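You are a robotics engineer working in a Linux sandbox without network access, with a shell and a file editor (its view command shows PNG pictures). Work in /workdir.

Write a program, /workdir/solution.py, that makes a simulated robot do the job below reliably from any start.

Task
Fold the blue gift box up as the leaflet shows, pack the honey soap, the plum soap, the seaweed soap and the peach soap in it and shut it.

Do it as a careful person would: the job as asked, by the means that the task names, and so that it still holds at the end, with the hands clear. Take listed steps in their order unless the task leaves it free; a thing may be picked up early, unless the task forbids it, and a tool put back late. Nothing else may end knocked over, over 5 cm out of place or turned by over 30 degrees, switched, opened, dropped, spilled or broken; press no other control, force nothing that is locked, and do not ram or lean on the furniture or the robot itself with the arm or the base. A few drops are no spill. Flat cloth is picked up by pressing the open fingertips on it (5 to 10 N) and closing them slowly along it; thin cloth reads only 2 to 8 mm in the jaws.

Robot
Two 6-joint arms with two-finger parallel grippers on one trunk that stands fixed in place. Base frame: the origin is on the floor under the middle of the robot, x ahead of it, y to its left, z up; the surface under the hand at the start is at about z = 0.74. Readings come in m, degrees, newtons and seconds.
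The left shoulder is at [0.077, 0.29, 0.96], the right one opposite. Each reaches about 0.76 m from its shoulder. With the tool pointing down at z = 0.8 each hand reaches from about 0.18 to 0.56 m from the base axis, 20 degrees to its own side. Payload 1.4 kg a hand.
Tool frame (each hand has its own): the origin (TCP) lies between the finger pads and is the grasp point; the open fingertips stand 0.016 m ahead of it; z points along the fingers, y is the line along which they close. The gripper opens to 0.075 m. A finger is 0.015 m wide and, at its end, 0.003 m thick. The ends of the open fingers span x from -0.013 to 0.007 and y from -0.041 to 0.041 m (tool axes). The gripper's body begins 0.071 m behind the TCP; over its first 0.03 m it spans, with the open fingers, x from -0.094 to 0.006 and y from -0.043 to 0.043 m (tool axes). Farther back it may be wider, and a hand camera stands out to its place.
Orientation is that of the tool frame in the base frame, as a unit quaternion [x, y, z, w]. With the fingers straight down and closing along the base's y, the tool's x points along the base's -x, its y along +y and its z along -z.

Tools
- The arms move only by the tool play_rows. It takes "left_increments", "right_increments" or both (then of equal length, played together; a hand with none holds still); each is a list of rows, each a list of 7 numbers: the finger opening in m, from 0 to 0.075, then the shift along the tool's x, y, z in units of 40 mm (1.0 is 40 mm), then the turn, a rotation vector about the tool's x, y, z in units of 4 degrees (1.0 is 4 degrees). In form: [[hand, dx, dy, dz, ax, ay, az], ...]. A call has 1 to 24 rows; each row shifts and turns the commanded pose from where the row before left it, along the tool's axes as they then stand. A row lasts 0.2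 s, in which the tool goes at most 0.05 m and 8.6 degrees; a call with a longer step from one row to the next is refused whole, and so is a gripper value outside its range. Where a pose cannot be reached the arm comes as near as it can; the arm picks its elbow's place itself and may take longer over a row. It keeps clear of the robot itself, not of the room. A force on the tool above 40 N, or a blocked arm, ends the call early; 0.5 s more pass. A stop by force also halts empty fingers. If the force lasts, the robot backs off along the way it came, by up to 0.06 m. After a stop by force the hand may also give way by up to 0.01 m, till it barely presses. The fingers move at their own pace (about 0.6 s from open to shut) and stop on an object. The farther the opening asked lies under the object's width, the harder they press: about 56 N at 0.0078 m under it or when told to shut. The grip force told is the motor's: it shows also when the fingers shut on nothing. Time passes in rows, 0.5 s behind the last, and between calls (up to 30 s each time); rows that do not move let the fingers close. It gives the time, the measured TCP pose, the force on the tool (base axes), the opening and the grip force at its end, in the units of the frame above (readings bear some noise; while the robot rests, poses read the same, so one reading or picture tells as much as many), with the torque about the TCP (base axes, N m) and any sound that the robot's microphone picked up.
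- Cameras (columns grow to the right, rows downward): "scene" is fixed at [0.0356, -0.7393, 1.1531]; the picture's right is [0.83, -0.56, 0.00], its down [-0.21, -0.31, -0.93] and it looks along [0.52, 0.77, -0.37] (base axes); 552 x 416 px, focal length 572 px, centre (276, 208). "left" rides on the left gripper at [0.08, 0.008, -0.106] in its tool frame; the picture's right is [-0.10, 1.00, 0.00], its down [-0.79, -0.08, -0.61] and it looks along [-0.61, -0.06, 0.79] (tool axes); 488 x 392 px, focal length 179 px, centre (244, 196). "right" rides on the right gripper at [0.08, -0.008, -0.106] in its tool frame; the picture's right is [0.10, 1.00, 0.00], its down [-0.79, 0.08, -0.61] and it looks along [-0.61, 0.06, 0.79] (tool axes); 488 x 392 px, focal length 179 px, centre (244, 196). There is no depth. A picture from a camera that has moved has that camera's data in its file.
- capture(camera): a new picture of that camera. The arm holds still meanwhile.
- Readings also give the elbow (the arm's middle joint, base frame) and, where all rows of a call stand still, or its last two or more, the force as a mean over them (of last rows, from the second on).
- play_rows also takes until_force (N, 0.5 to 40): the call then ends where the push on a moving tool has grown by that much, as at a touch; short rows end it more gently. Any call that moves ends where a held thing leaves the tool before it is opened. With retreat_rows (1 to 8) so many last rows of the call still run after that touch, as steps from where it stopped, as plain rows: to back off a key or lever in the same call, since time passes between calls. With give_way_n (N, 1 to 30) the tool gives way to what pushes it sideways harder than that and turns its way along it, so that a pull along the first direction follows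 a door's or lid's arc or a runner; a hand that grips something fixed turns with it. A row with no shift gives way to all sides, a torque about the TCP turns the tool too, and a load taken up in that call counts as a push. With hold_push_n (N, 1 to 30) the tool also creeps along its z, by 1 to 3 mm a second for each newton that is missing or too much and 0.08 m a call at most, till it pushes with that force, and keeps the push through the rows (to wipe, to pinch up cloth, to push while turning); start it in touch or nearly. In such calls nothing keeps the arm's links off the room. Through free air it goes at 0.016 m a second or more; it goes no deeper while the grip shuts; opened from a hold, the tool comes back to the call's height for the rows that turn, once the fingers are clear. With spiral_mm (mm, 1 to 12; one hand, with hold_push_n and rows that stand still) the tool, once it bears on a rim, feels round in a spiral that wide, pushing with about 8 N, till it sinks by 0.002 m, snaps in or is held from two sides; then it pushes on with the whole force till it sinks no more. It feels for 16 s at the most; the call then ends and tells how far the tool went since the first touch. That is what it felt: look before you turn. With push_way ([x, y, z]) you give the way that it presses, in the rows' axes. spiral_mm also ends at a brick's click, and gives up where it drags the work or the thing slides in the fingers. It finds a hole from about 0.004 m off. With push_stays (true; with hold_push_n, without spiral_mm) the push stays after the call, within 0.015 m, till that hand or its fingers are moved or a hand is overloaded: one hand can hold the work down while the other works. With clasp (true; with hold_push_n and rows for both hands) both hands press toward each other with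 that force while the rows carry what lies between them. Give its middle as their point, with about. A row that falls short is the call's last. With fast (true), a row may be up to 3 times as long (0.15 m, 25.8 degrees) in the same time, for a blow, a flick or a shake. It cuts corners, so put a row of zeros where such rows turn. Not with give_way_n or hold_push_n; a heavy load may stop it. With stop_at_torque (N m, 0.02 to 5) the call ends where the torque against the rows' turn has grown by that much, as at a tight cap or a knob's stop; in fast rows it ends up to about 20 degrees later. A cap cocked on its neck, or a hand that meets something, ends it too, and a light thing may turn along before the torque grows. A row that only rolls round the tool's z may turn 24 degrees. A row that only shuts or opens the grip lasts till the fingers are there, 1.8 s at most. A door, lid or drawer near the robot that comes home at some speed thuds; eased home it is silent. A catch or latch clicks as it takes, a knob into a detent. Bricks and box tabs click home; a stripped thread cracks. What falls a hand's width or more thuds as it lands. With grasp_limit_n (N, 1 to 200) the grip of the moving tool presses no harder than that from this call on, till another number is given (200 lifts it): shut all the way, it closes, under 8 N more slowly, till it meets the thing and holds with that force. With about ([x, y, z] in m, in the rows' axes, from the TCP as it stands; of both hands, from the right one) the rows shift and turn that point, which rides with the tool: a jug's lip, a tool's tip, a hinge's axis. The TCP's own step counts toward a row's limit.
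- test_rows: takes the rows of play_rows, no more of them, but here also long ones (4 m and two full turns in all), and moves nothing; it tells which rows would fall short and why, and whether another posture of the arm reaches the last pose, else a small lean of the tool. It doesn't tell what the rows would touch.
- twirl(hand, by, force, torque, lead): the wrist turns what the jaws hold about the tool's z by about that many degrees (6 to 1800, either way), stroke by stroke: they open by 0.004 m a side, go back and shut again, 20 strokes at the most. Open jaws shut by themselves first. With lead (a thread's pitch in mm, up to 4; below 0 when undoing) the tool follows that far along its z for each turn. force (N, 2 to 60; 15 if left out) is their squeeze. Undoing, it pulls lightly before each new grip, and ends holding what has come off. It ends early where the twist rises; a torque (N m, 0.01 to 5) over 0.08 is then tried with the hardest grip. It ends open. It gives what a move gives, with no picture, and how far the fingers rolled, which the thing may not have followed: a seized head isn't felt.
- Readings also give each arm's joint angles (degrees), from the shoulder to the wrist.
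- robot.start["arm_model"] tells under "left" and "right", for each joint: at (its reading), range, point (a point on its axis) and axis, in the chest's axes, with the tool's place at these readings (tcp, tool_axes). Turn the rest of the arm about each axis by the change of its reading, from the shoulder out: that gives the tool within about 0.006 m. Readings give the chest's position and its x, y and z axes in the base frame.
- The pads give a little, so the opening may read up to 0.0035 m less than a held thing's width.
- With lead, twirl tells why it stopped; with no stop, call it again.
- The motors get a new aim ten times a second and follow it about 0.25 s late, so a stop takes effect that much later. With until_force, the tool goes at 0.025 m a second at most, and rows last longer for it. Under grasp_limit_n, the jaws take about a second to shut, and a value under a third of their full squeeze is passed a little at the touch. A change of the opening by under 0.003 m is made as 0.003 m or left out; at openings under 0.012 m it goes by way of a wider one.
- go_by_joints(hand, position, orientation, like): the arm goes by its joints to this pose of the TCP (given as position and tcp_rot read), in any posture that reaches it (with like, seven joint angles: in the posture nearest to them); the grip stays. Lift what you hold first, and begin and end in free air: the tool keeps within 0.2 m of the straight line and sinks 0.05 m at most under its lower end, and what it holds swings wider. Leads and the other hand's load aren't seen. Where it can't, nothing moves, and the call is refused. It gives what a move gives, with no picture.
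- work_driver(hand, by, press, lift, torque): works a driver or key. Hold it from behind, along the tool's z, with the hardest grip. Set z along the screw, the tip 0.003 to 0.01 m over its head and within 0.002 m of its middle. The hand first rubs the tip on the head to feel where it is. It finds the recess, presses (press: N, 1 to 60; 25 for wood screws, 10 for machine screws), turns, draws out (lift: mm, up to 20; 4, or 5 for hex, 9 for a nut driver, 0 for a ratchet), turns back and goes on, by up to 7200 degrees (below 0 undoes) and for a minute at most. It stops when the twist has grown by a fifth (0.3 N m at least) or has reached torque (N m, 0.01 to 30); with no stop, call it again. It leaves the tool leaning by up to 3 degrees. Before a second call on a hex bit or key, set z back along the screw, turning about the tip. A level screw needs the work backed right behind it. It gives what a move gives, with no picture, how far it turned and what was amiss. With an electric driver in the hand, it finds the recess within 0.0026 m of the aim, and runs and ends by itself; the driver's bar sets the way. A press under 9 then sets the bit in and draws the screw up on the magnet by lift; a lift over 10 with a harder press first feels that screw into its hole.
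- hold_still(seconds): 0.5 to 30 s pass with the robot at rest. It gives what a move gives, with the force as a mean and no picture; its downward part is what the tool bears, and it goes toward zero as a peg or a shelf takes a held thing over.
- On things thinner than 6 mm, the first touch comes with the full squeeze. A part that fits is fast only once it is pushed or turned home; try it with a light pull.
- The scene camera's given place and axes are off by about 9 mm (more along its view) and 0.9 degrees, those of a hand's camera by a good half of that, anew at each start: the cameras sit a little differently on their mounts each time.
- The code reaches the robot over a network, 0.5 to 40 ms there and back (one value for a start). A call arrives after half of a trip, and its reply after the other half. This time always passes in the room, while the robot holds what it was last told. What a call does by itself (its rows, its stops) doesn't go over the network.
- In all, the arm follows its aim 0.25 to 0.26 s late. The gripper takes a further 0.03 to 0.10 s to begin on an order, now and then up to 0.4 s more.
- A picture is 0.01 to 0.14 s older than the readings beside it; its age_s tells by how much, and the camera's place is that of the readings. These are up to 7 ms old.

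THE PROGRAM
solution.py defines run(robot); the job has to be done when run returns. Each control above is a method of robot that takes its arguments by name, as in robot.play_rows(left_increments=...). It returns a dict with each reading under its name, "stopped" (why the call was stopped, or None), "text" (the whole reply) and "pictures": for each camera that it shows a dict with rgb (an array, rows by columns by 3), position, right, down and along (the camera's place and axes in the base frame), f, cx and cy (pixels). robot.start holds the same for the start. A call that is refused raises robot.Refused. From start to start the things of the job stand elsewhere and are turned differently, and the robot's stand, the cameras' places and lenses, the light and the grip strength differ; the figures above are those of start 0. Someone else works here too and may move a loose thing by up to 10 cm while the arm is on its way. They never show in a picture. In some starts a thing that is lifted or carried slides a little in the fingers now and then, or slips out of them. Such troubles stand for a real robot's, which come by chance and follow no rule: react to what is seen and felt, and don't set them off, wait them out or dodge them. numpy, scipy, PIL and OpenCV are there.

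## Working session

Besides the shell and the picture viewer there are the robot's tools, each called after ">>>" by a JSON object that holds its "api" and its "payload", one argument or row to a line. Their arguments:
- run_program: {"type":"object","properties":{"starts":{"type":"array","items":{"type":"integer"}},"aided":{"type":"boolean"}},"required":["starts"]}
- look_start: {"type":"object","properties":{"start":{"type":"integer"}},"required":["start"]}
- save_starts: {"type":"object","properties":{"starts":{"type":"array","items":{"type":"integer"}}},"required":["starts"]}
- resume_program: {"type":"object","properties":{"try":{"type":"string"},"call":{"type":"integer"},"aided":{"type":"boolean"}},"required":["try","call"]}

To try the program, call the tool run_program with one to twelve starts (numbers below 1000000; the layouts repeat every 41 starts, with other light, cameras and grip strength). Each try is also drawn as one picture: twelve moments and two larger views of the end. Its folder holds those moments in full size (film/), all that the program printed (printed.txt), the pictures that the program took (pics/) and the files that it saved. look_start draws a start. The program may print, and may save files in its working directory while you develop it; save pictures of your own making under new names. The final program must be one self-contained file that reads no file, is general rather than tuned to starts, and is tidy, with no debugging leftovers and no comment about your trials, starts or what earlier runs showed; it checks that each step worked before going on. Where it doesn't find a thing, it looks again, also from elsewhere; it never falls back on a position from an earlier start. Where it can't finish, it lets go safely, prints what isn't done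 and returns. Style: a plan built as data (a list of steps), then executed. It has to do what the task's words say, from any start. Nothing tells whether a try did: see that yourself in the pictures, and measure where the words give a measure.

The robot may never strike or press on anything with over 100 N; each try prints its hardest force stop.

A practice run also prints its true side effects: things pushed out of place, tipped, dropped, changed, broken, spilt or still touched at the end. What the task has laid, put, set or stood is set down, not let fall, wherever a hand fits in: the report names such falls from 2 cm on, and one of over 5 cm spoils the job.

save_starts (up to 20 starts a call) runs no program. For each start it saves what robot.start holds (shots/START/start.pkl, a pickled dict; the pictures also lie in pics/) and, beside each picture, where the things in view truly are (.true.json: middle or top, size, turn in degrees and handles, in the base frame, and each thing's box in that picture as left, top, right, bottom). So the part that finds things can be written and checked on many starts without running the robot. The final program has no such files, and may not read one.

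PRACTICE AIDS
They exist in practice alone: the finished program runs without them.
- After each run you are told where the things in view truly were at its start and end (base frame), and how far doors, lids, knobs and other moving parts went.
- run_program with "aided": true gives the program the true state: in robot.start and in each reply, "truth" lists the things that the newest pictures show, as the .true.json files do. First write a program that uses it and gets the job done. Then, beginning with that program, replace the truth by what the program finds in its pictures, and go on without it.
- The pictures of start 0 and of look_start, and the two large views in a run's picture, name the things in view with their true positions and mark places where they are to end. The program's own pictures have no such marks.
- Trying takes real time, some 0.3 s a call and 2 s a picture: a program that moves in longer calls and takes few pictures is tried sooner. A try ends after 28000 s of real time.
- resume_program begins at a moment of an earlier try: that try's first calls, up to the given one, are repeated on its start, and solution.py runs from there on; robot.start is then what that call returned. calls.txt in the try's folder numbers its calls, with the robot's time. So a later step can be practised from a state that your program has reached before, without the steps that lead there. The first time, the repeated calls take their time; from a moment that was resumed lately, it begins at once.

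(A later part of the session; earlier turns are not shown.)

View /workdir/runs/108_start2974/film.png

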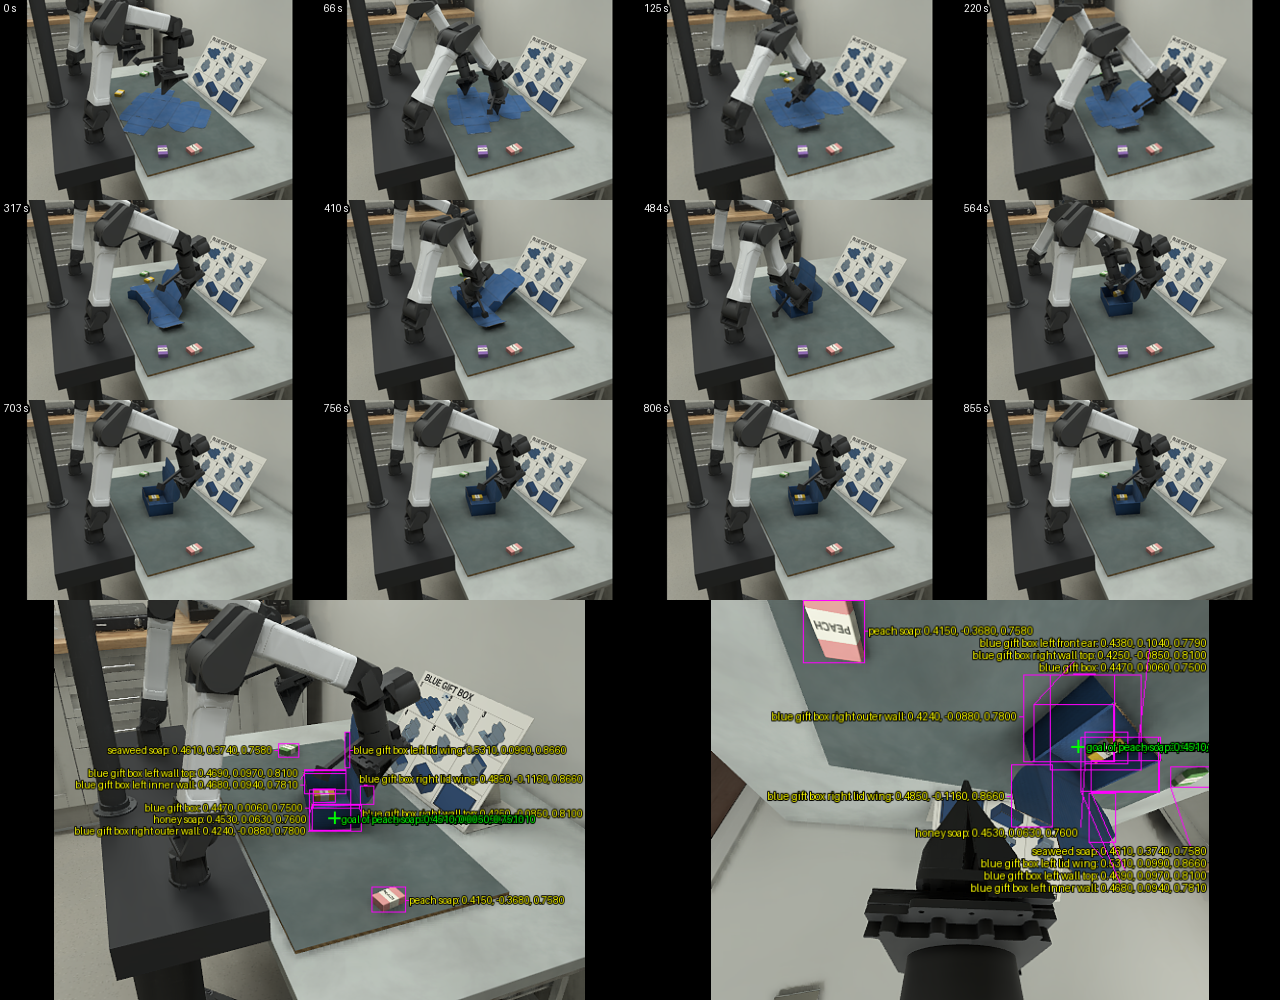

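```bash
cd /workdir; grep -n "^def \|^class \|^[A-Z_]* = " dev/steps.py; sed -n 450,465p dev/steps.py
```

```text
3:def lean(out=0, forward=0, yaw=0):
9:WORKPLACE = vec(0.385, 0, BOARD)
10:OPEN = 0.075
11:AJAR = 17
14:def sided(hand, origin, axes, p, R, grip=0.0, at=TIP, push=(0, 0, 0)):
20:def at_workplace(hand, p, R, grip=0.0):
24:class Job:
94:SURVEY = [((0.0, 0.15, 0.2), (10, 28, 0)), ((0.07, 0.12, 0.12), (25, 35, 45)), ((-0.01, 0.1, 0.1), (35, 10, 90)),
99:def survey(job):
123:SPOTS = [vec(x, y, CARD) for x, y in both_sides([(-0.086, 0), (-0.08, 0.114), (0, 0.126), (0.08, 0.114), (0.175, 0.112), (0.175, 0)])]
126:def course(job, flat=True):
140:def slide(job, flat=True):
156:def drag(job, places, spots):
182:BESIDE = [((0.08, 0.31, 0.17), (0, 30, 0)), ((0.02, 0.31, 0.17), (0, 17, 0)), ((-0.06, 0.29, 0.15), (0, -4, 0))]
183:ELSEWHERE = [((0.08, 0.43, 0.17), (0, 30, 0)), ((-0.03, 0.43, 0.17), (0, 5, 0)), ((0.0, 0.24, 0.19), (12, 30, 30)), ((-0.04, 0.06, 0.13), (10, 0, 75))]
186:def look_for_soaps(job, hand, places=BESIDE):
197:def soaps_in(views):
202:def needed_ground(job, flat):
213:def cell_of(p):
217:def make_room(job, hand):
229:def set_aside(job, hand, name, soaps, views, needed):
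249:def draw_toward(job, hand, soap, spot):
259:ANY_SPIN = 0, 180, 90, 270
260:PAD = vec(-0.003, 0, 0.016)
261:FINGERS = np.array([(x, y, -0.014) for x in (-0.022, -0.006, 0.01) for y in (0, 0.009)])
264:def clearance(way, soaps):
272:def best_grip(job, hand, name, soaps, puts, spins=(0, 180)):
289:def pick(job, hand, name, soaps, views, puts, spins=(0, 180)):
314:def holds_soap(job, hand):
320:def set_down(job, hand, put, opening):
328:def press(job, hand, p, R, force=18, side=(0, 0)):
336:def back_off(job, hand, by=0.07, up=0.03):
342:def bear(job, hand, force):
346:def park(job, *hands):
352:def follow(job, hand, ways, most=0.015, **options):
361:def sideways(job, hand, by):
365:def swing(job, hand, crease, inward, angle, radius, R, along=0.0, across=0.0, grip=0.0, at=TIP, normal=UP):
372:def stroke_edge(job, hand, crease, inward, radius, back, stages):
397:def pry(job, hand, flap, crease, radius):
412:def pry_side(job, hand):
422:def pry_wing(job):
431:def raise_back(job):
455:def hold_base(job):
462:def pinch_front(job):
491:def fold_back(job):
510:def fold_front(job):
534:def wall_axes(wall, angle):
540:def on_front(job, hand, angle, grip=0.0, back=0.0, force=0):
546:def hold_front(job, hand, force=8):
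557:def release(job, hand):
565:EAR_LEANS = {'front': ((30, 90, 170), (32, 32, 30), (23, 10, -6), (90, 90, 90)),
569:def fold_ear(job, hand, wall):
602:def lid_hinge(wall):
606:def hold_ear(job, hand):
627:def flatten_wing(job, hand):
644:def roll_side(job, hand):
664:def on_ridge(job, hand, out, force, grip, gap=0.003, lift=0.0):
670:def meet_ridge(job, hand):
678:def seat_side(job, hand):
703:def straddle_side(job, hand):
709:def hold_side(job, hand):
714:def find_soap(job, name):
725:def in_box(job, soap):
729:def pack(job, name):
743:def stow(job, hand, name, put, goal):
766:def lower(job, hand, put):
780:def square_up(job):
794:def lid_axes(lid):
799:def on_tuck(job, hand, lid, tuck, grip=0.0, back=0.0, force=0):
807:def hold_tuck(job, hand):
822:def fold_wing(job, hand):
845:def off_tuck(job, hand, way):
851:def free_tuck(job, hand):
857:def fold_tuck(job, hand):
870:WEDGE = 0.041
873:def astride(job, hand, lid, tuck=115, grip=WEDGE, down=0.0, press=0.0):
881:def take_tuck(job, hand):
888:WEDGING = [(-1, 89, 0.049, 2.3), (1, 99, 0.045, 2.5), (6, 107, WEDGE, 2.5), (14, 111, WEDGE, 2.5, 0.2), (22, 113, WEDGE, 2.5, 0.7),
892:def wedge_lid(job, hand):
904:def shut_lid(job, hand):
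925:def let_go(job, hand):
947:def review(job, *folds):
955:def side_wall(hand):
961:PLAN = [
993:def carry_out(job, step):
1008:def run(robot):
    park(job, hand)
    job.look({'back': (24, 0, 50), 'lid': (0, -15, 30), 'right wing': (30, 0, 90)})
    job.expect('back', 14, 45)


def hold_base(job):
    if job.holding('left'):
        return
    press(job, 'left', (-0.03, 0.081), lean(31, 20, 90), 20)
    job.keep_hold('left')


def pinch_front(job):
    """Pressing the raised back wall down tips the front up. It is taken there and bent, so that it stays ajar."""
    hand, tilt, R = 'right', job.sight['back'], lean(22, 12, 10)
    out, pitch = (np.interp(job.sight.box[0], (0.335, 0.38), ends) for ends in ((35, 20), (24, 38)))
```

```bash
cd /workdir; dev/S 105 | cut -c1-700
```

```text
== 105_start1125 3x2: 4:ri25 5:li25 6:rw40 7:B21,L0,rw39 8x2:F42 9:B56,L-11,F44,rw39 11:F91,lfe-38,rfe-41,B56 13:F87,L-12,rfe91 14:B37,L-10,rbe91 17:F89,L-9,lfe93 18:B34,L-9,lbe89 19:B92,L-14,lbe90 21:L-15,rw-21 22:ro91,rt15,ri109 24:cc 27:lo93,lt18,li109 30:cc 33:[-3,63,11],3.0,0 34:[-2,-65,11],-2.0,0 35:[-3,20,11],1.0,0 36:[-2,-20,11],0.0,0 38x2:L-8,T1 39:L-9,lw86 41x2:L-9,T5 42:L-15,rw86 43:L-9,T88 46:L35,T112 47:L88,T108
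    27:li109/120 29:lt19/7 29:li110/133 30:STOP 47:T108/88 
    47:DONE all t783 #511
== 105_start1170 3x3: 4:ri25 5:li24 6:rw40 7:B19,L4,rw39 8x2:F41 9:B62,L-13,F43,rw40 11:F90,lfe-40,rfe-37,B62 13:F89,L-13,rfe91 14:B40,L-11,rbe98 17:F89,L-10,lfe93 18:B38,L-8,lbe89 19:B90,L-11,lbe87 21:L-15,rw-9 22:ro91,rt17,ri109 24:cc 27:lo91,lt17,li108 30:cc 33:[-4,63,11],0.0,0 34:[,1,-60,11],-1.0,0 35:[-6,27,11],1.0,0 36:[-0,-21,11],-1.0,0 38x2:L-7,T-3 39:L-8,lw79 41x2:L-7,T3 42:L-9,rw91 43:L-4,T86 46x2:L40,T113 47:L88,T120
    9:leant 29:li109/130 47:T120/88 
    47:DONE all t761 #487
== 105_start1212 3x2: 4:ri28 5:li25 6:rw42 7:B21,L1,rw41 8x2:F42 9:B58,L-13,F44,rw42 11:F90,lfe-38,rfe-39,B59 13:F91,L-14,rfe92 14:B36,L-11,rbe87 17:F89,L-11,lfe93 18:B34,L-10,lbe89 19:B93,L-15,lbe89 21:L-18,rw-18 22:ro91,rt17,ri108 24:cc 27:lo92,lt15,li108 30:cc 33:[1,57,11],1.0,0 34:[,3,-59,11],0.0,0 35:[-6,23,11],1.0,0 36:[,5,-20,11],-2.0,0 38x2:L-10,T-1 39:L-10,lw93 41x2:L-6,T3 42:L-9,rw85 43:L-7,T89 46:L30,T117 47:L88,T120
    22:ri108/118 27:li108/118 29:lt17/6 29:li109/133 47:T120/89 
    47:DONE all t776 #496
== 105_start1254 3x12: 4:ri27 5:li21 6:rw41 7:B22,L-0,rw40 8x2:F42 9:B59,L-15,F52,rw41 11:F89,lfe-34,rfe-38,B58 13:F91,L-15,rfe94 14:B39,L-14,rbe97 17:F89,L-13,lfe92 18:B38,L-13,lbe89 19:B92,L-17,lbe93 21:L-17,rw-19 22:ro91,rt18,ri109 24:cc 27:lo92,lt18,li109 30:cc 33:[1,63,11],0.0,0 34:[,2,-61,11],0.0,0 35:[1,23,11],0.0,0 36:[,0,-21,11],0.0,0 38x2:L-13,T5 39:L-13,lw93 41x2:L-9,T3 42:L-12,rw88 43:L-7,T90 46:L33,T115 47:L88,T121
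    8:TILT1 29:li110/121 30:STOP 47:T121/88 
    47:DONE all t864 #564
== 105_start1296 3x2: 4:ri23 5:li25 6:rw41 7:B20,L1,rw39 8x2:F43 9:B57,L-12,F43,rw40 10x2: 11:F91,lfe-37,rfe-38,B55 13:F96,L-12,rfe96 14:B38,L-10,rbe95 17:F89,L-9,lfe92 18:B36,L-7,lbe87 19:B92,L-12,lbe89 21:L-15,rw-11 22:ro92,rt14,ri106 24:cc 27:lo90,lt18,li108 30:cc 33:[2,61,11],0.0,0 34:[,2,-60,11],-1.0,0 35:[-2,27,11],0.0,0 36:[,1,-19,11],-1.0,0 38x2:L-8,T0 39:L-10,lw84 41x2:L-12,T7 42:L-12,rw86 43:L-7,T87 46:L36,T109 47:L86,T117
    9:leant 27:li108/120 29:lt19/7 29:li109/133 30:STOP 47:T117/88 
    47:DONE all t837 #536
== 105_start1339 3x8: 4:ri19 5:li25 6:rw40 7:B21,L-1,rw39 8x2:F43 9:B60,L-16,F43,rw39 10x3: 11:F91,lfe-36,rfe-37,B56 13:F92,L-16,rfe96 14:B40,L-13,rbe100 17:F89,L-11,lfe91 18:B38,L-10,lbe88 19:B92,L-13,lbe89 21:L-17,rw-12 22:ro93,rt16,ri107 24:cc 27:lo89,lt21,li111 30:cc 33:[-1,66,11],-1.0,0 34:[,1,-60,11],-1.0,0 35:[1,23,11],0.0,0 36:[,1,-18,11],-1.0,0 38x2:L-8,T2 39:L-10,lw86 41x2:L-11,T1 42:L-10,rw83 43:L-4,T85 46:L36,T107 47:L88,T101
    27:lt21/11 29:lt22/7 29:li112/134 47:T101/88 
    47:DONE all t784 #524
== 105_start1381 3x2: 4:ri19 5:li24 6:rw41 7:B19,L3,rw42 8x2:F42 9:B65,L-15,F43,rw41 10x3: 11:F89,lfe-36,rfe-36,B61 13:F90,L-16,rfe94 14:B46,L-14,rbe98 17:F90,L-10,lfe93 18:B42,L-10,lbe87 19:B92,L-14,lbe89 21:L-16,rw-9 22:ro92,rt18,ri109 24:cc 27:lo91,lt19,li108 30:cc 33:[0,61,11],2.0,0 34:[,1,-61,11],-1.0,0 35:[0,23,11],1.0,0 36:[-1,-22,11],-1.0,0 38x2:L-6,T-1 39:L-9,lw80 41x2:L-6,T1 42:L-8,rw96 43:L-8,T88 46:L37,T110 47:L88,T106
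    9:leant 29:lt20/9 29:li109/130 47:T106/88 
    47:DONE all t804 #524
== 105_start1423 3x2: 4:ri26 5:li27 6:rw44 7:B20,L1,rw43 8x2:F42 9:B68,L-14,F42,rw42 10x2: 11:F90,lfe-37,rfe-37,B67 13:F90,L-14,rfe92 14:B44,L-14,rbe96 17:F91,L-11,lfe93 18:B40,L-10,lbe89 19:B92,L-15,lbe90 21:L-18,rw-11 22:ro92,rt16,ri106 24:cc 27:lo92,lt20,li111 30:cc 33:[-2,61,11],0.0,0 34:[,1,-61,11],0.0,0 35:[-3,18,11],3.0,0 36:[,3,-22,11],1.0,0 38x2:L-9,T1 39:L-12,lw91 41x2:L-10,T7 42:L-14,rw86 43:L-7,T91 46:L36,T112 47:L89,T99
    9:leant 27:lt20/10 29:lt21/8 29:li111/133 47:T99/88 
    47:DONE all t806 #519
== 105_start1452 3x22: 4:ri27 5:li27 6x3:rw41 7:B21,L1,rw40 8x2:F42 9:B64,L-14,F42,rw41 10x4: 11:F90,lfe-38,rfe-37,B59 13:F88,L-13,rfe91 14:B40,L-11,rbe95 17:F90,L-10,lfe93 18:B38,L-10,lbe89 19:B92,L-13,lbe88 21:L-16,rw-7 22:ro92,rt16,ri107 24:cc 27:lo93,lt18,li106 30:cc 33:[-1,64,11],0.0,0 34:[,0,-62,11],-1.0,0 35:[-1,24,11],1.0,0 36:[-0,-18,11],0.0,0 38x2:L-8,T1 39:L-10,lw86 41x2:L-10,T5 42:L-13,rw94 43:L-4,T85 46:L34,T115 47:L88,T120
    9:leant 10:lbe4/-6 19:TILT1 27:li106/118 29:li107/134 29:lt19/8 30:STOP 41:TILT1 47:T120/88 
    47:DONE all t930 #649
== 105_start1482 3x18: 4:ri27 5:li27 6:rw40 7:B19,L4,rw40 8x2:F42 9:B58,L-13,F53,rw39 11:F90,lfe-37,rfe-35,B58 13:F90,L-13,rfe93 14:B37,L-13,rbe97 17:F89,L-12,lfe91 18:B33,L-10,lbe88 19:B91,L-14,lbe90 21:L-16,rw-25 22:ro92,rt15,ri107 24:cc 27:lo91,lt16,li108 30:cc 33:[-0,62,11],1.0,0 34:[,1,-64,11],1.0,0 35:[-1,23,11],2.0,0 36:[,1,-20,11],0.0,0 38x2:L-6,T2 39:L-9,lw84 41x2:L-7,T2 42:L-12,rw95 43:L-7,T87 46:L37,T114 47:L91,T86
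    27:li108/118 29:li109/133 30:STOP 
    47:DONE all t878 #601
== 105_start1527 3x2: 4:ri25 5:li26 6:rw41 7:B18,L3,rw41 8x2:F43 9:B57,L-12,F43,rw41 10x2: 11:F90,lfe-37,rfe-36,B56 13:F89,L-12,rfe92 14:B37,L-10,rbe98 17:F91,L-8,lfe94 18:B35,L-7,lbe88 19:B92,L-11,lbe86 21:L-15,rw-14 22:ro92,rt17,ri109 24:cc 27:lo92,lt19,li109 30:cc 33:[-1,61,11],1.0,0 34:[,1,-65,11],0.0,0 35:[-5,25,11],1.0,0 36:[-0,-18,11],-1.0,0 38x2:L-5,T-3 39:L-6,lw80 41x2:L-4,T-1 42:L-10,rw94 43:L-3,T83 46:L37,T110 47:L89,T102
    9:leant 19:TILT1 29:lt20/8 29:li110/133 47:T102/88 
    47:DONE all t793 #520
== 105_start1563 3x3: 4:ri23 5:li28 6:rw39 7:B21,L1,rw39 8x2:F41 9:B59,L-15,F42,rw38 11:F91,lfe-36,rfe-39,B58 13:F91,L-15,rfe94 14:B40,L-13,rbe95 17:F88,L-13,lfe90 18:B36,L-12,lbe93 19:B92,L-16,lbe91 21:L-16,rw-18 22:ro92,rt18,ri108 24:cc 27:lo89,lt17,li107 30:cc 33:[0,65,11],0.0,0 34:[-1,-66,11],1.0,0 35:[2,24,11],2.0,0 36:[-0,-20,11],-1.0,0 38x2:L-4,T2 39:L-10,lw92 41x2:L-9,T2 42:L-12,rw85 43:L-7,T87 46x2:L38,T109 47:L86,T96
    29:li109/132 29:lt19/8 
    47:DONE all t754 #487
```

```bash
cd /workdir; sed -n 1,122p dev/steps.py; sed -n 255,372p dev/steps.py
```

```text
def lean(out=0, forward=0, yaw=0):
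    """A left hand's turn: its body leans outward, its tip points forward, its slanted flank is turned inward."""
    return ry(-forward) @ rx(-out) @ rz(-yaw) @ DOWN


FORWARD, INWARD, UP = vec(1, 0, 0), vec(0, -1, 0), vec(0, 0, 1)
WORKPLACE = vec(0.385, 0, BOARD)
OPEN = 0.075
AJAR = 17


def sided(hand, origin, axes, p, R, grip=0.0, at=TIP, push=(0, 0, 0)):
    """A waypoint in that frame, given as for the left hand and mirrored for the right."""
    M = np.eye(3) if hand == 'left' else MIRROR
    return Way(origin + axes @ M @ p, axes @ M @ R @ M, grip, M @ at, axes @ M @ push)


def at_workplace(hand, p, R, grip=0.0):
    return sided(hand, WORKPLACE, np.eye(3), p, R, grip)


class Job:
    """The robot and what it knows of the box."""

    def __init__(self, robot):
        self.rig, self.sight = Rig(robot), Sight()
        self.far, self.slots, self.taken, self.holds = 0.0, [0.0625, 0.0225, -0.02, -0.0625], {}, {}

    def way(self, hand, *args, **named):
        """A waypoint in the box's frame."""
        return sided(hand, *self.sight.pose(), *args, **named)

    def local(self, p):
        origin, axes = self.sight.pose()
        return (p - origin) @ axes

    def move(self, hand, ways, **options):
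        self.rig.move({hand: ways}, **options)

    def view(self, camera):
        self.rig.last = {**self.rig.last, **self.rig.robot.capture(camera=camera)}
        picture = self.rig.last['pictures'][camera]
        if camera not in self.sight.casts:
            self.sight.casts[camera] = colour_cast(picture['rgb'])
        view = View(self.rig, camera, picture, self.sight.casts[camera])
        view.place(self.sight.errors[camera])
        view.mask_arms()
        return view

    def look(self, folds=(), moved=0.01, enough=0.7):
        """Finds the box again. folds tells, for those that were worked, the angle to expect and the range to search."""
        sight, folds, views = self.sight, dict(folds), [self.view(camera) for camera in CAMERAS]
        doubt = np.r_[moved, moved, 300 * moved, [10 if fold in folds else 2 for fold in FOLDS]]
        for fold, (angle, *_) in folds.items():
            sight[fold] = angle
        expected, fits, ranges = sight.box.copy(), [], {fold: limits for fold, (_, *limits) in folds.items() if limits}
        while len(fits) < 2 and not any(quality > enough for _, quality, _ in fits):
            sight.box = expected.copy()
            if fits:
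                sight.search(views, folds)
                sight.scan(views, ranges, folds)
            sight.fit(views, doubt, (24, 16, 10, 6))
            sight.scan(views, ranges)
            sight.fit(views, doubt, (8, 6, 4, 3))
            points, shown, _ = sight.support(views).sum(1)
            fits.append((sight.agreement(views), shown / (points + 10), sight.box))
        _, quality, sight.box = max(fits, key=lambda fit: fit[0])
        if quality < 0.5:
            sight.box = expected
            raise Trouble('the box is not where it was expected')
        return views

    def expect(self, fold, low, high):
        if not low <= self.sight[fold] <= high:
            raise Trouble('the %s stands at %.0f degrees' % (fold, self.sight[fold]))

    def pinch(self, hand, way, force, thickest=0.004):
        """Shuts the fingers and makes sure that card is between them."""
        self.move(hand, [way.but(grip=0)] * 6, squeeze=force)
        if not 0.0005 < self.rig.opening(hand) < thickest:
            raise Trouble('the %s hand missed the card' % hand)

    def keep_hold(self, hand):
        """Notes that this hand keeps the half-folded box from tipping, till it backs off."""
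        self.holds[hand] = self.rig.way[hand], self.rig.opening(hand)

    def holding(self, hand):
        return hand in self.holds and self.rig.opening(hand) > self.holds[hand][1] - 0.0008


# Getting ready
SURVEY = [((0.0, 0.15, 0.2), (10, 28, 0)), ((0.07, 0.12, 0.12), (25, 35, 45)), ((-0.01, 0.1, 0.1), (35, 10, 90)),
          ((0.05, 0.15, 0.13), (45, 30, 60)), ((0.0, 0.2, 0.1), (55, 12, 0)), ((0.0, 0.13, 0.13), (20, 50, 20)),
          ((0.04, 0.18, 0.09), (-3, 18, 30)), ((-0.02, 0.1, 0.08), (25, 0, 60))]


def survey(job):
    """Looks at the flat blank from many sides. That finds it, and tells the errors of the cameras and arms."""
    sight, doubt, views = job.sight, np.r_[0.02, 0.02, 5, [0.01] * len(FOLDS)], []
    for p, turn in SURVEY:
        job.rig.move({hand: at_workplace(hand, p, lean(*turn), OPEN) for hand in HANDS}, step=0.04)
        views += [job.view(camera) for camera in (HANDS if views else CAMERAS)]
    for first in (3, 7, len(views)):
        sight.box[:3] = find_blank(views[:first])
        for count in (first, len(views)):
            sight.fit(views[:count], doubt, (24, 24, 16, 16, 10, 6, 4, 3, 3), calibrate=True)
        expected, shown, _ = sight.support(views).sum(1)
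        if shown > 0.8 * expected + 200:
            break
    else:
        raise Trouble('the blank is not to be seen')
    for hand in HANDS:
        job.rig.arm[hand].errors = sight.errors[hand][6:]
        job.rig.sync(hand, OPEN)
    origin, axes = sight.pose()
    corners = origin + OUTLINE @ axes.T
    job.far = max(corners[:, 0].max(), np.median([board_end(view, corners.mean(0)) for view in views[:5]])) + 0.012


PIVOT, NEAREST = vec(0.046, 0, 0), 0.185
    job.move(hand, [top.but(0.1 * UP + shift), top.but(0.04 * UP), top, top.but(push=-4 * UP)])
    job.move(hand, [top.but(shift, push=-4 * UP), top.but(0.9 * shift), top.but(shift + 0.08 * UP)], step=0.012)


ANY_SPIN = 0, 180, 90, 270
PAD = vec(-0.003, 0, 0.016)
FINGERS = np.array([(x, y, -0.014) for x in (-0.022, -0.006, 0.01) for y in (0, 0.009)])


def clearance(way, soaps):
    """The gap in millimetres between the open fingers and the nearest of these soaps."""
    finger = FINGERS + (0, way.grip / 2, 0)
    points = way.p + np.r_[finger, finger @ MIRROR] @ way.R.T
    gaps = [(abs((points - (*x[:2], 0)) @ rz(x[2]))[:, :2] - SOAP_SIZE / 2).max(1).min() for x in soaps]
    return 1000 * min(gaps, default=1)


def best_grip(job, hand, name, soaps, puts, spins=(0, 180)):
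    """Of the ways to take a soap and put it as in one of puts, the best: the room it leaves, how to take and to put it."""
    def options():
        for put in puts:
            for spin in spins:
                turn = wrap(soap[2] + spin - math.degrees(math.atan2(put.R[1, 1], put.R[0, 1])))
                take = Way(vec(*soap[:2], soap[3] + 0.004), rz(turn) @ put.R, at=PAD)
                room = job.rig.margin(hand, [take.but(0.075 * UP + 0.015 * FORWARD), take.but(0.075 * UP), take, put.but(0.08 * UP), put])
                for play in (0.021, 0.013):
                    take = take.but(grip=min(OPEN, SOAP_SIZE[spin // 90 % 2] + play))
                    gap = clearance(take, [x for other, x in soaps.items() if other != name])
                    yield (min(15, room) + 4 * min(5, gap) + 300 * play - 30 * take.R[2, 2] - 0.02 * abs(turn) - 100 * (room < 0),
                           min(room, gap + 1), take, put)
    soap = soaps[name]
    return max(options(), key=lambda option: option[0])[1:]


def pick(job, hand, name, soaps, views, puts, spins=(0, 180)):
    """Takes a soap up, after a closer look from above. Tells how to put it, or None if it is not in hand."""
    for _ in range(3):
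        soap, (_, take, put) = soaps[name], best_grip(job, hand, name, soaps, puts, spins)
        job.move(hand, take.but(0.07 * UP, grip=OPEN))
        view = job.view(hand)
        seen = SoapFinder([view], name).lying(BOARD)
        if seen is None:
            return None
        if np.linalg.norm(seen[:2] - soap[:2]) < 0.02 and abs(sin(seen[2] - soap[2])) < 0.3:
            break
        soaps, views = {**soaps, name: seen}, [view]
    else:
        return None
    on_board, on_table = (SoapFinder(views + [view], name).settle(vec(*seen[:3], floor))[0] for floor in (BOARD, TABLE))
    seen[3] = TABLE if on_table > 1.04 * on_board else BOARD
    seen = SoapFinder([view], name).settle(seen)[2]
    take = take.but(p=vec(*seen[:2], seen[3] + 0.004), R=rz(wrap(2 * (seen[2] - soap[2])) / 2) @ take.R)
    follow(job, hand, [take.but(0.035 * UP), take])
    take = job.taken[hand] = job.rig.way[hand]
    job.move(hand, [take.but(grip=0)] * 6, squeeze=15)
    job.move(hand, take.but(0.07 * UP, grip=0), step=0.015)
    return put if holds_soap(job, hand) else None


def holds_soap(job, hand):
    if job.rig.way[hand].grip or not 0.03 < job.rig.opening(hand) < 0.058:
        job.taken.pop(hand, None)
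    return hand in job.taken


def set_down(job, hand, put, opening):
    job.move(hand, [put, put.but(push=-2 * UP)])
    rest = put.but((job.rig.point(hand) - put.p) * UP, grip=opening)
    del job.taken[hand]
    job.move(hand, [rest] * 3 + [rest.but(0.08 * UP)])


# Folding
def press(job, hand, p, R, force=18, side=(0, 0)):
    if job.holding(hand):
        back_off(job, hand)
    spot = job.way(hand, (*p, CARD), R)
    job.move(hand, [spot.but(0.07 * UP - 0.04 * spot.R[:, 2]), spot.but(0.015 * UP)])
    job.move(hand, [spot, job.way(hand, (*p, CARD), R, push=(*side, -force))], step=0.005)


def back_off(job, hand, by=0.07, up=0.03):
    now = job.rig.way[hand].but(push=(0, 0, 0))
    job.holds.pop(hand, None)
    job.move(hand, [now, now.but(up * UP - by * now.R[:, 2])], newton=6)


def bear(job, hand, force):
    job.move(hand, job.rig.way[hand].but(push=-force * UP), newton=5)


def park(job, *hands):
    """Takes hands aside, to where their cameras see the box."""
    ways = {hand: at_workplace(hand, (0.05, 0.24, 0.16), lean(10, 20, 12)) for hand in hands}
    job.rig.move({hand: [way.but(grip=job.rig.way[hand].grip), way] for hand, way in ways.items()})


def follow(job, hand, ways, most=0.015, **options):
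    """Goes from waypoint to waypoint and makes up for what the soft arm trails."""
    lead = vec(0, 0, 0)
    for way in ways:
        job.move(hand, way.but(lead), **options)
        lead += 0.8 * (way.p - job.rig.point(hand))
        lead *= most / max(most, np.linalg.norm(lead))


def sideways(job, hand, by):
    return job.sight.pose()[1] @ (0, SIDE[hand] * by, 0)


def swing(job, hand, crease, inward, angle, radius, R, along=0.0, across=0.0, grip=0.0, at=TIP, normal=UP):
    """The waypoint at a flap's face, pushing toward its crease (along) and onto its face (across)."""
    radial = -cos(angle) * inward + sin(angle) * normal
    tangent = sin(angle) * inward + cos(angle) * normal
    return job.way(hand, crease + radius * radial, R, grip, at, across * tangent - along * radial)


def stroke_edge(job, hand, crease, inward, radius, back, stages):
```

```bash
cd /workdir; sed -n 455,535p dev/steps.py; sed -n 660,1030p dev/steps.py
```

```text
def hold_base(job):
    if job.holding('left'):
        return
    press(job, 'left', (-0.03, 0.081), lean(31, 20, 90), 20)
    job.keep_hold('left')


def pinch_front(job):
    """Pressing the raised back wall down tips the front up. It is taken there and bent, so that it stays ajar."""
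    hand, tilt, R = 'right', job.sight['back'], lean(22, 12, 10)
    out, pitch = (np.interp(job.sight.box[0], (0.335, 0.38), ends) for ends in ((35, 20), (24, 38)))

    def hold(tilt, angle, grip, back=0.0, down=0):
        crease = vec(DEPTH - 2 * DEPTH * cos(tilt), 0.066, 2 * DEPTH * sin(tilt))
        p = crease + (0.04 + back) * vec(-cos(angle), 0, sin(angle))
        return job.way(hand, p, lean(out, min(pitch, 90 - angle), 90), grip, vec(0, 0, 0), -down * UP)

    if job.sight['front'] > 28:
        return
    back_off(job, 'left', 0.05)
    job.move('left', [job.way('left', (0.1, 0.05, 0.1), R), job.way('left', (0.125, 0.03, 0.07), R)])
    job.move('left', [swing(job, 'left', vec(DEPTH, 0.03, 0), -FORWARD, a, 0.075, R) for a in (tilt + 11, 15, 2)]
             + [job.way('left', (0.131, 0.03, CARD), R, push=-14 * UP)], step=0.008)
    job.move(hand, [job.way(hand, (-0.06, 0.15, 0.15), lean(out, 15, 70), 0.07), hold(tilt, 62, 0.07, 0.055),
                    hold(tilt, 52, 0.07, 0.02), hold(tilt, 52, 0.07)], step=0.02)
    job.pinch(hand, hold(tilt, 52, 0), 60)
    back_off(job, 'left', 0.05, 0.08)
    job.move(hand, [hold(tilt / 2, 70, 0), hold(0, 92, 0, down=3), hold(0, 55, 0, down=3)], step=0.008, turn=5)
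    job.look({'front': (55,), 'back': (tilt, 0, 50), 'lid': (job.sight['lid'],)}, moved=0.015)
    hold_base(job)
    now = job.rig.way[hand].but(grip=0.03)
    job.move(hand, [now] * 3 + [hold(0, 60, 0.03, 0.07), job.way(hand, (-0.02, 0.2, 0.13), lean(25, 10, 65))])
    job.look({'front': (45, 0, 90)}, moved=0.005)
    job.expect('front', 28, 70)


def fold_back(job):
    hand = 'right'

    def arc(points, force, step=0.012):
        job.move(hand, [swing(job, hand, vec(DEPTH, 0.072, 0), -FORWARD, a, r, lean(50, np.interp(a, (10, 70), (5, -6))), 0, force)
                        for a, r in points], step=step)

    job.move(hand, [job.way(hand, p, lean(50, 5)) for p in ((0.11, 0.2, 0.09), (0.135, 0.17, 0.015), (0.135, 0.13, 0.012))])
    arc(((20, 0.08), (40, 0.078), (60, 0.076), (80, 0.07), (95, 0.06), (110, 0.052), (122, 0.048), (135, 0.046)), 3)
    arc([(a, 0.05) for a in (120, 108)], 0)
    bear(job, 'left', 2)
    arc([(a, 0.055) for a in range(95, 49, -15)], 0)
    job.move(hand, job.way(hand, (0.1, 0.2, 0.07), lean(50, 0)))
    back_off(job, 'left', 0.06, 0.03)
    park(job, *HANDS)
    job.look({'back': (70, 20, 100), 'lid': (-8, -15, 50), 'front': (job.sight['front'], 20, 90), 'right wing': (job.sight['right wing'], 0, 90)})
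    job.expect('back', 50, 95)


def fold_front(job):
    hand, crease = 'right', vec(-DEPTH, 0.05, 0)

    def edge(a):
        return job.way(hand, crease + 0.06 * vec(-cos(a), 0, sin(a)) + vec(-0.003, 0, -0.014), lean(27, 13, 90), push=1.5 * FORWARD)

    def face(a, force=0):
        return swing(job, hand, crease, FORWARD, a, 0.048, lean(27, np.interp(a, (90, 130), (13, 8)), 90), 0, force)

    park(job, hand)
    press(job, 'left', (0.04, 0.064), lean(33, 5, 90), 20)
    job.move(hand, [job.way(hand, p, lean(27, 13, 90)) for p in ((-0.11, 0.1, 0.1), (-0.128, 0.05, 0.07), (-0.125, 0.05, 0.018))])
    job.move(hand, [edge(a) for a in (35, 55, 70)] + [face(a, 3) for a in (85, 100, 115, 130)] + [face(145, 6), face(160, 14)], step=0.012)
    job.move(hand, face(172, 24), step=0.012)
    job.move(hand, [face(a) for a in (150, 130, 115)], step=0.012, newton=5)
    bear(job, 'left', 3)
    job.move(hand, [face(a) for a in range(100, 69, -15)], step=0.012)
    job.move(hand, [job.way(hand, p, lean(27, 13, 90)) for p in ((-0.085, 0.05, 0.05), (-0.1, 0.09, 0.09))])
    back_off(job, 'left', 0.04, 0.07)
    park(job, *HANDS)
    job.look({'front': (90, 40, 120), 'left front ear': (-39, -70, 20), 'right front ear': (-39, -70, 20), 'back': (job.sight['back'],)})
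    job.expect('front', 78, 105)


def wall_axes(wall, angle):
    """A long wall's crease, the way up it, and its inward normal."""
    job.move(hand, [jaws(a) for a in range(32, 113, 4)])
    job.look({hand + ' outer': (88,), hand + ' top': (17,), hand + ' inner': (108,)}, moved=0.005)


def on_ridge(job, hand, out, force, grip, gap=0.003, lift=0.0):
    """The palm on a side wall's ridge, that far from the outer finger."""
    return job.way(hand, (-0.026, WIDTH - 0.0025, 0.064 + lift), rx(-out) @ lean(0, 47), grip, vec(0.007, grip / 2 - gap, -0.06),
                   force * (sin(max(out, 0) / 2) * INWARD - UP))


def meet_ridge(job, hand):
    """Sets the palm on the curled wall's ridge, while the outer finger keeps the wall upright."""
    above, on = (on_ridge(job, hand, 24, force, 0.044, 0.026, lift) for force, lift in ((0, 0.006), (5, 0)))
    job.move(hand, [above.but(push=sideways(job, hand, -3.5)), on], step=0.005, turn=4)
    if job.rig.opening(hand) > 0.048:
        raise Trouble('the %s wall has sprung open' % hand)


def seat_side(job, hand):
    """Bears on the wall's ridge, closes the wall, and eases its foot over the slots till the tabs click."""
    def palm(*args):
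        return on_ridge(job, hand, *args)

    job.rig.clicks = 0
    job.move(hand, [palm(24 - k, 22, min(0.044, 0.049 - 0.0025 * k), 0.026) for k in range(7)], squeeze=25)
    job.move(hand, [palm(18, 0, 0.034, 0.026, 0.004), palm(8, 0, 0.024, 0.011, 0.005), palm(0, 0, 0.013, 0.006, 0.005)]
             + [palm(0, 0, 0, 0, 0.005)] * 4, newton=5, turn=4)
    if not 0.004 < job.rig.opening(hand) < 0.02:
        raise Trouble('the %s wall is not doubled between the fingers' % hand)
    for force in (23, 26, 20, 28, 23, 28):
        job.move(hand, [palm(0, 3, 0.012), palm(0, force, 0.012)])
        for out in (-6, -10, -14, -9, -4, 2):
            with suppress(FellShort):
                job.move(hand, palm(out, force, 0.012), turn=0.5)
            if job.rig.clicks >= 2:
                job.move(hand, [palm(out / 3, 3, 0.012), palm(0, 3, 0.012)], newton=5, turn=4)
                for fold in ('outer', 'top', 'inner', 'front ear', 'back ear'):
                    job.sight[hand + ' ' + fold] = 90
                return
        job.move(hand, [palm(0, 0, 0.012, 0.003, 0.003)] + [palm(0, 0, 0, 0, 0.003)] * 3, newton=5)
    raise Trouble('the %s wall did not click' % hand)


def straddle_side(job, hand):
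    way = on_ridge(job, hand, 0, 0, 0.025, 0.0125, 0.003)
    job.move(hand, way.but(0.02 * UP - 0.08 * way.R[:, 2]))
    job.move(hand, way, step=0.012)


def hold_side(job, hand):
    job.move(hand, [on_ridge(job, hand, 0, force, 0, 0) for force in (3, 3, 3, 12)], squeeze=20, newton=5)


# Packing
def find_soap(job, name):
    """Looks along both sides till the soap shows. Returns the hand for it, where the soaps lie there and the views."""
    hands = HANDS if list(SOAPS).index(name) % 2 == 0 else HANDS[::-1]
    for places in (BESIDE, ELSEWHERE):
        for hand in hands:
            soaps, views = look_for_soaps(job, hand, places)
            if name in soaps:
                return 'left' if soaps[name][1] > 0 else 'right', soaps, views
    raise Trouble('the %s soap is not to be seen' % name)


def in_box(job, soap):
    return soap is not None and (abs(job.local(vec(*soap[:2], BOARD))[:2]) < (DEPTH, WIDTH)).all()


def pack(job, name):
    for _ in range(7):
        hand, soaps, views = find_soap(job, name)
        if in_box(job, soaps[name]):
            return job.slots.remove(min(job.slots, key=lambda y: abs(y - job.local(vec(*soaps[name][:2], BOARD))[1])))
        slot = (max if hand == 'left' else min)(job.slots)
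        puts = [job.way(hand, (0.001, slot * SIDE[hand], CARD + 0.004), lean(out, 0, 90), at=PAD) for out in (5, 15, 25, -5, -15)]
        if best_grip(job, hand, name, soaps, puts)[0] < 4:
            set_aside(job, hand, name, soaps, views, needed_ground(job, False))
        elif (put := pick(job, hand, name, soaps, views, puts)) and stow(job, hand, name, put, vec(0.001, slot, CARD + 0.009)):
            return job.slots.remove(slot)
    raise Trouble('the %s soap could not be packed' % name)


def stow(job, hand, name, put, goal):
    """Carries a soap over the box's side, sees how it sits in the fingers and sets its middle down at goal. Tells whether it is in."""
    gates = [job.way(hand, (x, y, 0.09), lean(10, 0, 75), at=PAD) for x, y in ((-0.01, 0.25), (-0.015, 0.12))]
    job.move(hand, [*gates, put.but(0.075 * UP)], step=0.025)
    if not holds_soap(job, hand):
        job.move(hand, gates[::-1])
        return False
    view = job.look(moved=0.005)[CAMERAS.index(hand)]
    origin, axes = job.sight.pose()
    p, R = job.rig.pose(hand)[:2]

    def held(x):
        return p + R @ (x[0], 0, x[1]), R @ ry(x[2]) @ put.R.T @ axes

    _, quality, x = SoapFinder([view], name).refine(held, PAD[[0, 2, 1]] - (0, 0.005, 0), (0.003, 0.003, 6))
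    middle = vec(x[0], 0, x[1]) if quality > 0.3 else PAD - (0, 0, 0.005)
    lower(job, hand, Way(origin + axes @ goal, axes @ ry(-4) @ axes.T @ put.R, at=middle))
    job.move(hand, job.way(hand, (-0.005, 0.02, 0.1), lean(12, 3, 90), 0.064))
    view = job.view(hand)
    job.move(hand, [gate.but(grip=0.064) for gate in gates[::-1]])
    return in_box(job, SoapFinder([view], name).lying(BOARD + CARD))


def lower(job, hand, put):
    """Sets a soap into the row. Where it lands on a neighbour, it feels for the gap and edges that one aside."""
    follow(job, hand, [put.but(0.05 * UP), put.but(0.024 * UP)])
    aim = job.rig.way[hand].but(-0.024 * UP)
    for by in (0, -0.008, 0.007, 0.013, -0.014):
        beside = aim.but(sideways(job, hand, by))
        job.move(hand, [beside.but(0.024 * UP), beside.but(0.003 * UP)])
        if (job.rig.point(hand) - put.p)[2] < 0.012:
            break
        job.move(hand, beside.but(0.024 * UP))
    set_down(job, hand, aim, 0.064)


# Shutting
def square_up(job):
    """Slides the box by its front wall to where both hands reach the tuck."""
    hand, goal = 'left', WORKPLACE + 0.003 * FORWARD
    for _ in range(3):
        origin, axes = job.sight.pose()
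        if abs(wrap(job.sight.box[2])) < 3.5 and np.linalg.norm(origin - goal) < 0.015:
            return
        hold_front(job, hand, 0)
        now = job.rig.way[hand]
        follow(job, hand, [now.but(p=goal + axes.T @ (now.p - origin), R=axes.T @ now.R)] * 2, step=0.006, turn=2)
        job.sight.box[:3] = *goal[:2], 0
        release(job, hand)


def lid_axes(lid):
    """The lid's crease, the way up the lid and its inward normal."""
    return vec(DEPTH, 0, WALL), vec(-sin(lid), 0, cos(lid)), vec(-cos(lid), 0, -sin(lid))


def on_tuck(job, hand, lid, tuck, grip=0.0, back=0.0, force=0):
    crease, up, _ = lid_axes(lid)
    along = lid_axes(lid + tuck)[1]
    z, x = cos(32) * INWARD - sin(32) * along, -sin(32) * INWARD - cos(32) * along
    p = crease + 0.11 * up + 0.017 * along - 0.066 * INWARD + back * -INWARD
    return job.way(hand, p, np.array([x, np.cross(z, x), z]).T, grip, push=-force * up)


def hold_tuck(job, hand):
    """Takes the tuck from the side and bears down along the lid, so that the box stays where it is."""
    park(job, *HANDS)
    job.look({'lid': (job.sight['lid'], -15, 40), 'tuck': (job.sight['tuck'],)})
    lid = max(job.sight['lid'] + 3, -9)
    tuck = min(job.sight['tuck'], 72 - lid)
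    grip = np.interp(tuck, (10, 45), (0.06, 0.03))
    job.move(hand, on_tuck(job, hand, lid, tuck, grip, 0.08))
    follow(job, hand, [on_tuck(job, hand, lid, tuck, grip, back) for back in (0.05, 0.025, 0)], most=0.02, step=0.015)
    job.pinch(hand, job.rig.way[hand], 40)
    job.move(hand, [on_tuck(job, hand, *angles, force=np.interp(angles[0], (10, 30), (5, 1))) for angles in np.linspace((lid, tuck), (-3, 0), 4)]
             + [on_tuck(job, hand, -3, 0, force=8)], turn=5)
    job.look({'lid': (-3, -15, 40), 'tuck': (0,)})


def fold_wing(job, hand):
    crease, up, normal = lid_axes(job.sight['lid'])

    def edge(a, radius):
        return radius * (sin(a) * normal - cos(a) * INWARD)

    def at(a, force=0, gap=0.0):
        reach = edge(a, 0.031) if a > 45 else edge(a, 0.046) - edge(45, 0.015)
        onto = edge(max(a, 45) + 90, 1)
        R = rz(-np.interp(a, (45, 110, 170), (45, 68, 55))) @ lean(0, np.interp(a, (45, 110), (58, 70)))
        return job.way(hand, crease + 0.054 * up - 0.0878 * INWARD + reach - (0.004 + gap) * onto, R, push=force * onto)

    start = at(-14, gap=0.008)
    aside = start.but(sideways(job, hand, 0.035))
    job.move(hand, [aside.but(-0.06 * start.R[:, 2]), aside, start], step=0.02)
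    job.move(hand, [at(a, 1.2 * (a > 0)) for a in (-5, 10, 25, 45, 60)] + [at(a, 1.6) for a in (80, 100, 120, 140)], step=0.01)
    job.move(hand, [at(160, 2.5), at(178, 4.5)], step=0.01)
    job.move(hand, [at(a) for a in (150, 125, 100, 75)] + [at(60, gap=0.02)], step=0.015)
    back_off(job, hand, 0.06, 0.02)
    job.look({'lid': (job.sight['lid'],), hand + ' wing': (89, -30, 100)})
    job.expect(hand + ' wing', 68, 125)


def off_tuck(job, hand, way):
    """The way off the tuck: the outer finger opens, so that the inner one passes clear of the wing's edge."""
    way = way.but(0.004 * SIDE[hand] * way.R[:, 1], push=(0, 0, 0), grip=0.014)
    return [way] * 3 + [way.but(sideways(job, hand, by) - 0.035 * way.R[:, 2]) for by in (0, 0.05)]


def free_tuck(job, hand):
    bear(job, hand, 0)
    job.move(hand, off_tuck(job, hand, job.rig.way[hand]), step=0.015)
    park(job, hand)


def fold_tuck(job, hand):
    """Rolls the tuck over as far as the wrist goes."""
    def rolled(a):
        return [on_tuck(job, hand, -3, 40)] + off_tuck(job, hand, on_tuck(job, hand, -3, a))

    park(job, OTHER[hand])
    most = max((a for a in range(64, 91, 2) if job.rig.margin(hand, rolled(a)) > 2), default=64)
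    job.move(hand, [on_tuck(job, hand, -3, a, force=5) for a in np.linspace(20, most, 4)] + [on_tuck(job, hand, -3, most, force=2)])
    job.look({'lid': (-3,), 'tuck': (most,)}, moved=0.005)
    job.expect('tuck', most - 15, most + 15)
    job.sight['tuck'] = most


WEDGE = 0.041


def astride(job, hand, lid, tuck=115, grip=WEDGE, down=0.0, press=0.0):
    """The front finger on the tuck, the rear finger behind the lid."""
    crease, up, normal = lid_axes(lid)
    _, along, inward = lid_axes(lid + tuck)
    p = crease + 0.11 * up + 0.037 * along - CARD * inward - 0.015 * INWARD
    return job.way(hand, p, lean(28, max(2, lid - 28), 90), grip, vec(0.007, -grip / 2, 0.018), press * normal - down * up)


def take_tuck(job, hand):
    lid, tuck = job.sight['lid'], job.sight['tuck']
    start = astride(job, hand, lid, tuck, 0.055)
    job.move(hand, [start.but(sideways(job, hand, 0.13) + 0.045 * UP), start.but(0.025 * UP)], squeeze=200)
    follow(job, hand, [start.but(0.012 * UP), astride(job, hand, lid, tuck, 0.055, 2.4)], step=0.005)


WEDGING = [(-1, 89, 0.049, 2.3), (1, 99, 0.045, 2.5), (6, 107, WEDGE, 2.5), (14, 111, WEDGE, 2.5, 0.2), (22, 113, WEDGE, 2.5, 0.7),
           (28, 114, WEDGE, 2.4, 1.1), (33, 115, WEDGE, 1.9, 1.2), (40, 115, WEDGE, 1.2, 1.1)]


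def wedge_lid(job, hand):
    """Folds the tuck on, till the jaws hold lid and tuck as a wedge that is sharp enough to pass the front wall."""
    follow(job, hand, [astride(job, hand, *stage) for stage in WEDGING], most=0.012, step=0.007)
    for narrower in (0.004, 0.008, None):
        job.look({'lid': (38, 15, 55), 'tuck': (112, 80, 135)}, moved=0.005)
        job.expect('lid', 26, 55)
        if job.sight['tuck'] > 107 or not narrower:
            break
        job.move(hand, [astride(job, hand, 40, grip=WEDGE - narrower, down=2, press=1)] * 2)
    job.expect('tuck', 107, 140)


def shut_lid(job, hand):
    """Leads the wedge into the box, lets it out of the jaws and presses the lid home with the rear finger."""
    def on_top(lid, pitch, grip, press=0.0, lift=0.0):
        crease, up, normal = lid_axes(lid)
        p = crease + 0.076 * up - CARD * normal - 0.015 * INWARD + lift * UP
        return job.way(hand, p, lean(28, pitch, 90), grip, vec(0.002, grip / 2, 0.016), press * normal)

    for stage in ((48, 56), (63, 70)):
        ways = [astride(job, hand, lid, grip=job.rig.way[hand].grip, down=0.7, press=1) for lid in stage]
        follow(job, hand, ways, most=0.012, step=0.007)
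        if (job.rig.point(hand) - ways[-1].p)[2] > 0.009:
            raise Trouble('the lid catches on the box')
    job.move(hand, [on_top(71, pitch, grip, 2) for pitch, grip in ((32, WEDGE), (22, 0.045), (12, 0.05), (8, 0.06))], step=0.005, turn=4)
    job.move(hand, [on_top(80, 8, 0.06, 2), on_top(90, 14, 0.06, 3), on_top(90, 14, 0.06, 5)], step=0.005)
    job.move(hand, [on_top(90, 14, 0.06), on_top(90, 14, 0.06, lift=0.08)], step=0.01)
    park(job, hand)
    job.look({'lid': (88, -12, 93), 'tuck': (90, 0, 121)}, enough=1)
    job.expect('lid', 81, 99)


# The plan
def let_go(job, hand):
    """Frees a hand and takes it aside. A soap goes back to where it was taken."""
    try:
        if holds_soap(job, hand):
            now, take = job.rig.way[hand].but(push=(0, 0, 0)), job.taken[hand]
            job.move(hand, [now.but((BOARD + 0.09 - now.p[2]) * UP), take.but(0.09 * UP, grip=0)])
            set_down(job, hand, take.but(grip=0), take.grip)
        bear(job, hand, 0)
        job.move(hand, [job.rig.way[hand].but(grip=OPEN if job.rig.opening(hand) > 0.004 else 0.02)] * 3)
        back_off(job, hand, 0.06, 0.03)
    except Trouble as trouble:
        print('While letting go, %s.' % trouble)
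    job.holds.pop(hand, None)
    try:
        now = job.rig.way[hand]
        job.move(hand, now.but(max(0, 0.1 - now.height()) * UP))
        park(job, hand)
        job.rig.regain(hand)
    except Trouble as trouble:
        print('While going aside, %s.' % trouble)


def review(job, *folds):
    """Renews the hold on the box, and finds anew where it is and how these folds stand."""
    for hand, (way, _) in job.holds.items():
        job.move(hand, way, step=0.008, turn=5)
    job.look({fold: (job.sight[fold], -60 if fold.endswith(('ear', 'wing')) else -12, 93 if fold == 'lid' else 121)
              for fold in folds}, moved=0.02, enough=1)


def side_wall(hand):
    return [hand + ' ' + part for part in ('outer', 'top', 'inner')]


# What to do, its actions, and the actions that come first when it has to be tried again.
Step = namedtuple('Step', 'name actions again')
PLAN = [
    Step('find the blank', [(survey,)], []),
    Step('make room', [(make_room, 'left'), (make_room, 'right')], [(review,)]),
    Step('slide the blank into place', [(slide,)], [(review,)]),
    Step('lift the right inner wall', [(pry_side, 'right')], [(review, 'right inner'), (slide,)]),
    Step('lift the left inner wall', [(pry_side, 'left')], [(review, 'left inner'), (slide,)]),
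    Step('lift the back wall', [(pry_wing,), (raise_back,)], [(review, 'back', 'lid', 'right wing')]),
    Step('lift the front wall', [(pinch_front,)], [(hold_base,), (review, 'back', 'lid', 'front')]),
    Step('fold the back wall up', [(fold_back,)], [(review, 'back', 'lid', 'front'), (hold_base,)]),
    Step('fold the front wall up', [(slide, False), (fold_front,)], [(review, 'back', 'front', 'left front ear', 'right front ear')]),
    Step('fold the right front ear in', [(hold_front, 'left'), (fold_ear, 'right', 'front')], [(review, 'front', 'right front ear')]),
    Step('fold the right back ear in', [(fold_ear, 'right', 'back')], [(review, 'back', 'right back ear'), (hold_front, 'left')]),
    Step('fold the left front ear in', [(hold_front, 'right'), (release, 'left'), (fold_ear, 'left', 'front')],
         [(review, 'front', 'left front ear')]),
    Step('fold the left back ear in', [(fold_ear, 'left', 'back')], [(review, 'back', 'left back ear'), (hold_front, 'right')]),
    Step('draw the back wall upright', [(hold_ear, 'left'), (release, 'right'), (flatten_wing, 'right')],
         [(review, 'back', 'lid', 'right wing')]),
    Step('roll and lock the right wall', [(roll_side, 'right'), (meet_ridge, 'right'), (seat_side, 'right')],
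         [(review, 'back', 'lid', *side_wall('right')), (hold_ear, 'left')]),
    Step('roll and lock the left wall',
         [(hold_side, 'right'), (release, 'left'), (roll_side, 'left'), (meet_ridge, 'left'), (release, 'right'), (seat_side, 'left')],
         [(review, 'lid', *side_wall('left')), (straddle_side, 'right')]),
    Step('let go of the box', [(release, 'left'), (square_up,)], [(review,)]),
    *(Step('pack the %s soap' % name, [(pack, name)], [(review,)]) for name in SOAPS),
    Step('fold the wings and the tuck, and shut the lid',
         [(square_up,), (hold_tuck, 'right'), (fold_wing, 'left'), (free_tuck, 'right'),
          (hold_tuck, 'left'), (fold_wing, 'right'), (fold_tuck, 'left'), (take_tuck, 'right'), (free_tuck, 'left'),
          (wedge_lid, 'right'), (shut_lid, 'right')],
         [(review, 'lid', 'tuck', 'left wing', 'right wing')]),
]


def carry_out(job, step):
    """Tries a step, up to four times. Tells whether it worked. Between the tries, a hand that holds the box stays."""
    for spare, actions in zip((3, 2, 1, 0), [step.actions] + [step.again + step.actions] * 3):
        try:
            for action, *arguments in actions:
                action(job, *arguments)
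            return True
        except Trouble as trouble:
            print('Trying to %s, %s.' % (step.name, trouble))
        for hand in sorted(HANDS, key=lambda hand: (job.holding(hand), hand not in job.rig.working)):
            if not (spare and job.holding(hand)):
                let_go(job, hand)
    return False


def run(robot):
    job = Job(robot)
    for done, step in enumerate(PLAN):
        if not carry_out(job, step):
            print('Not done: %s.' % '; '.join(step.name for step in PLAN[done:]))
            return
    print('The box is folded, packed and shut.')
```

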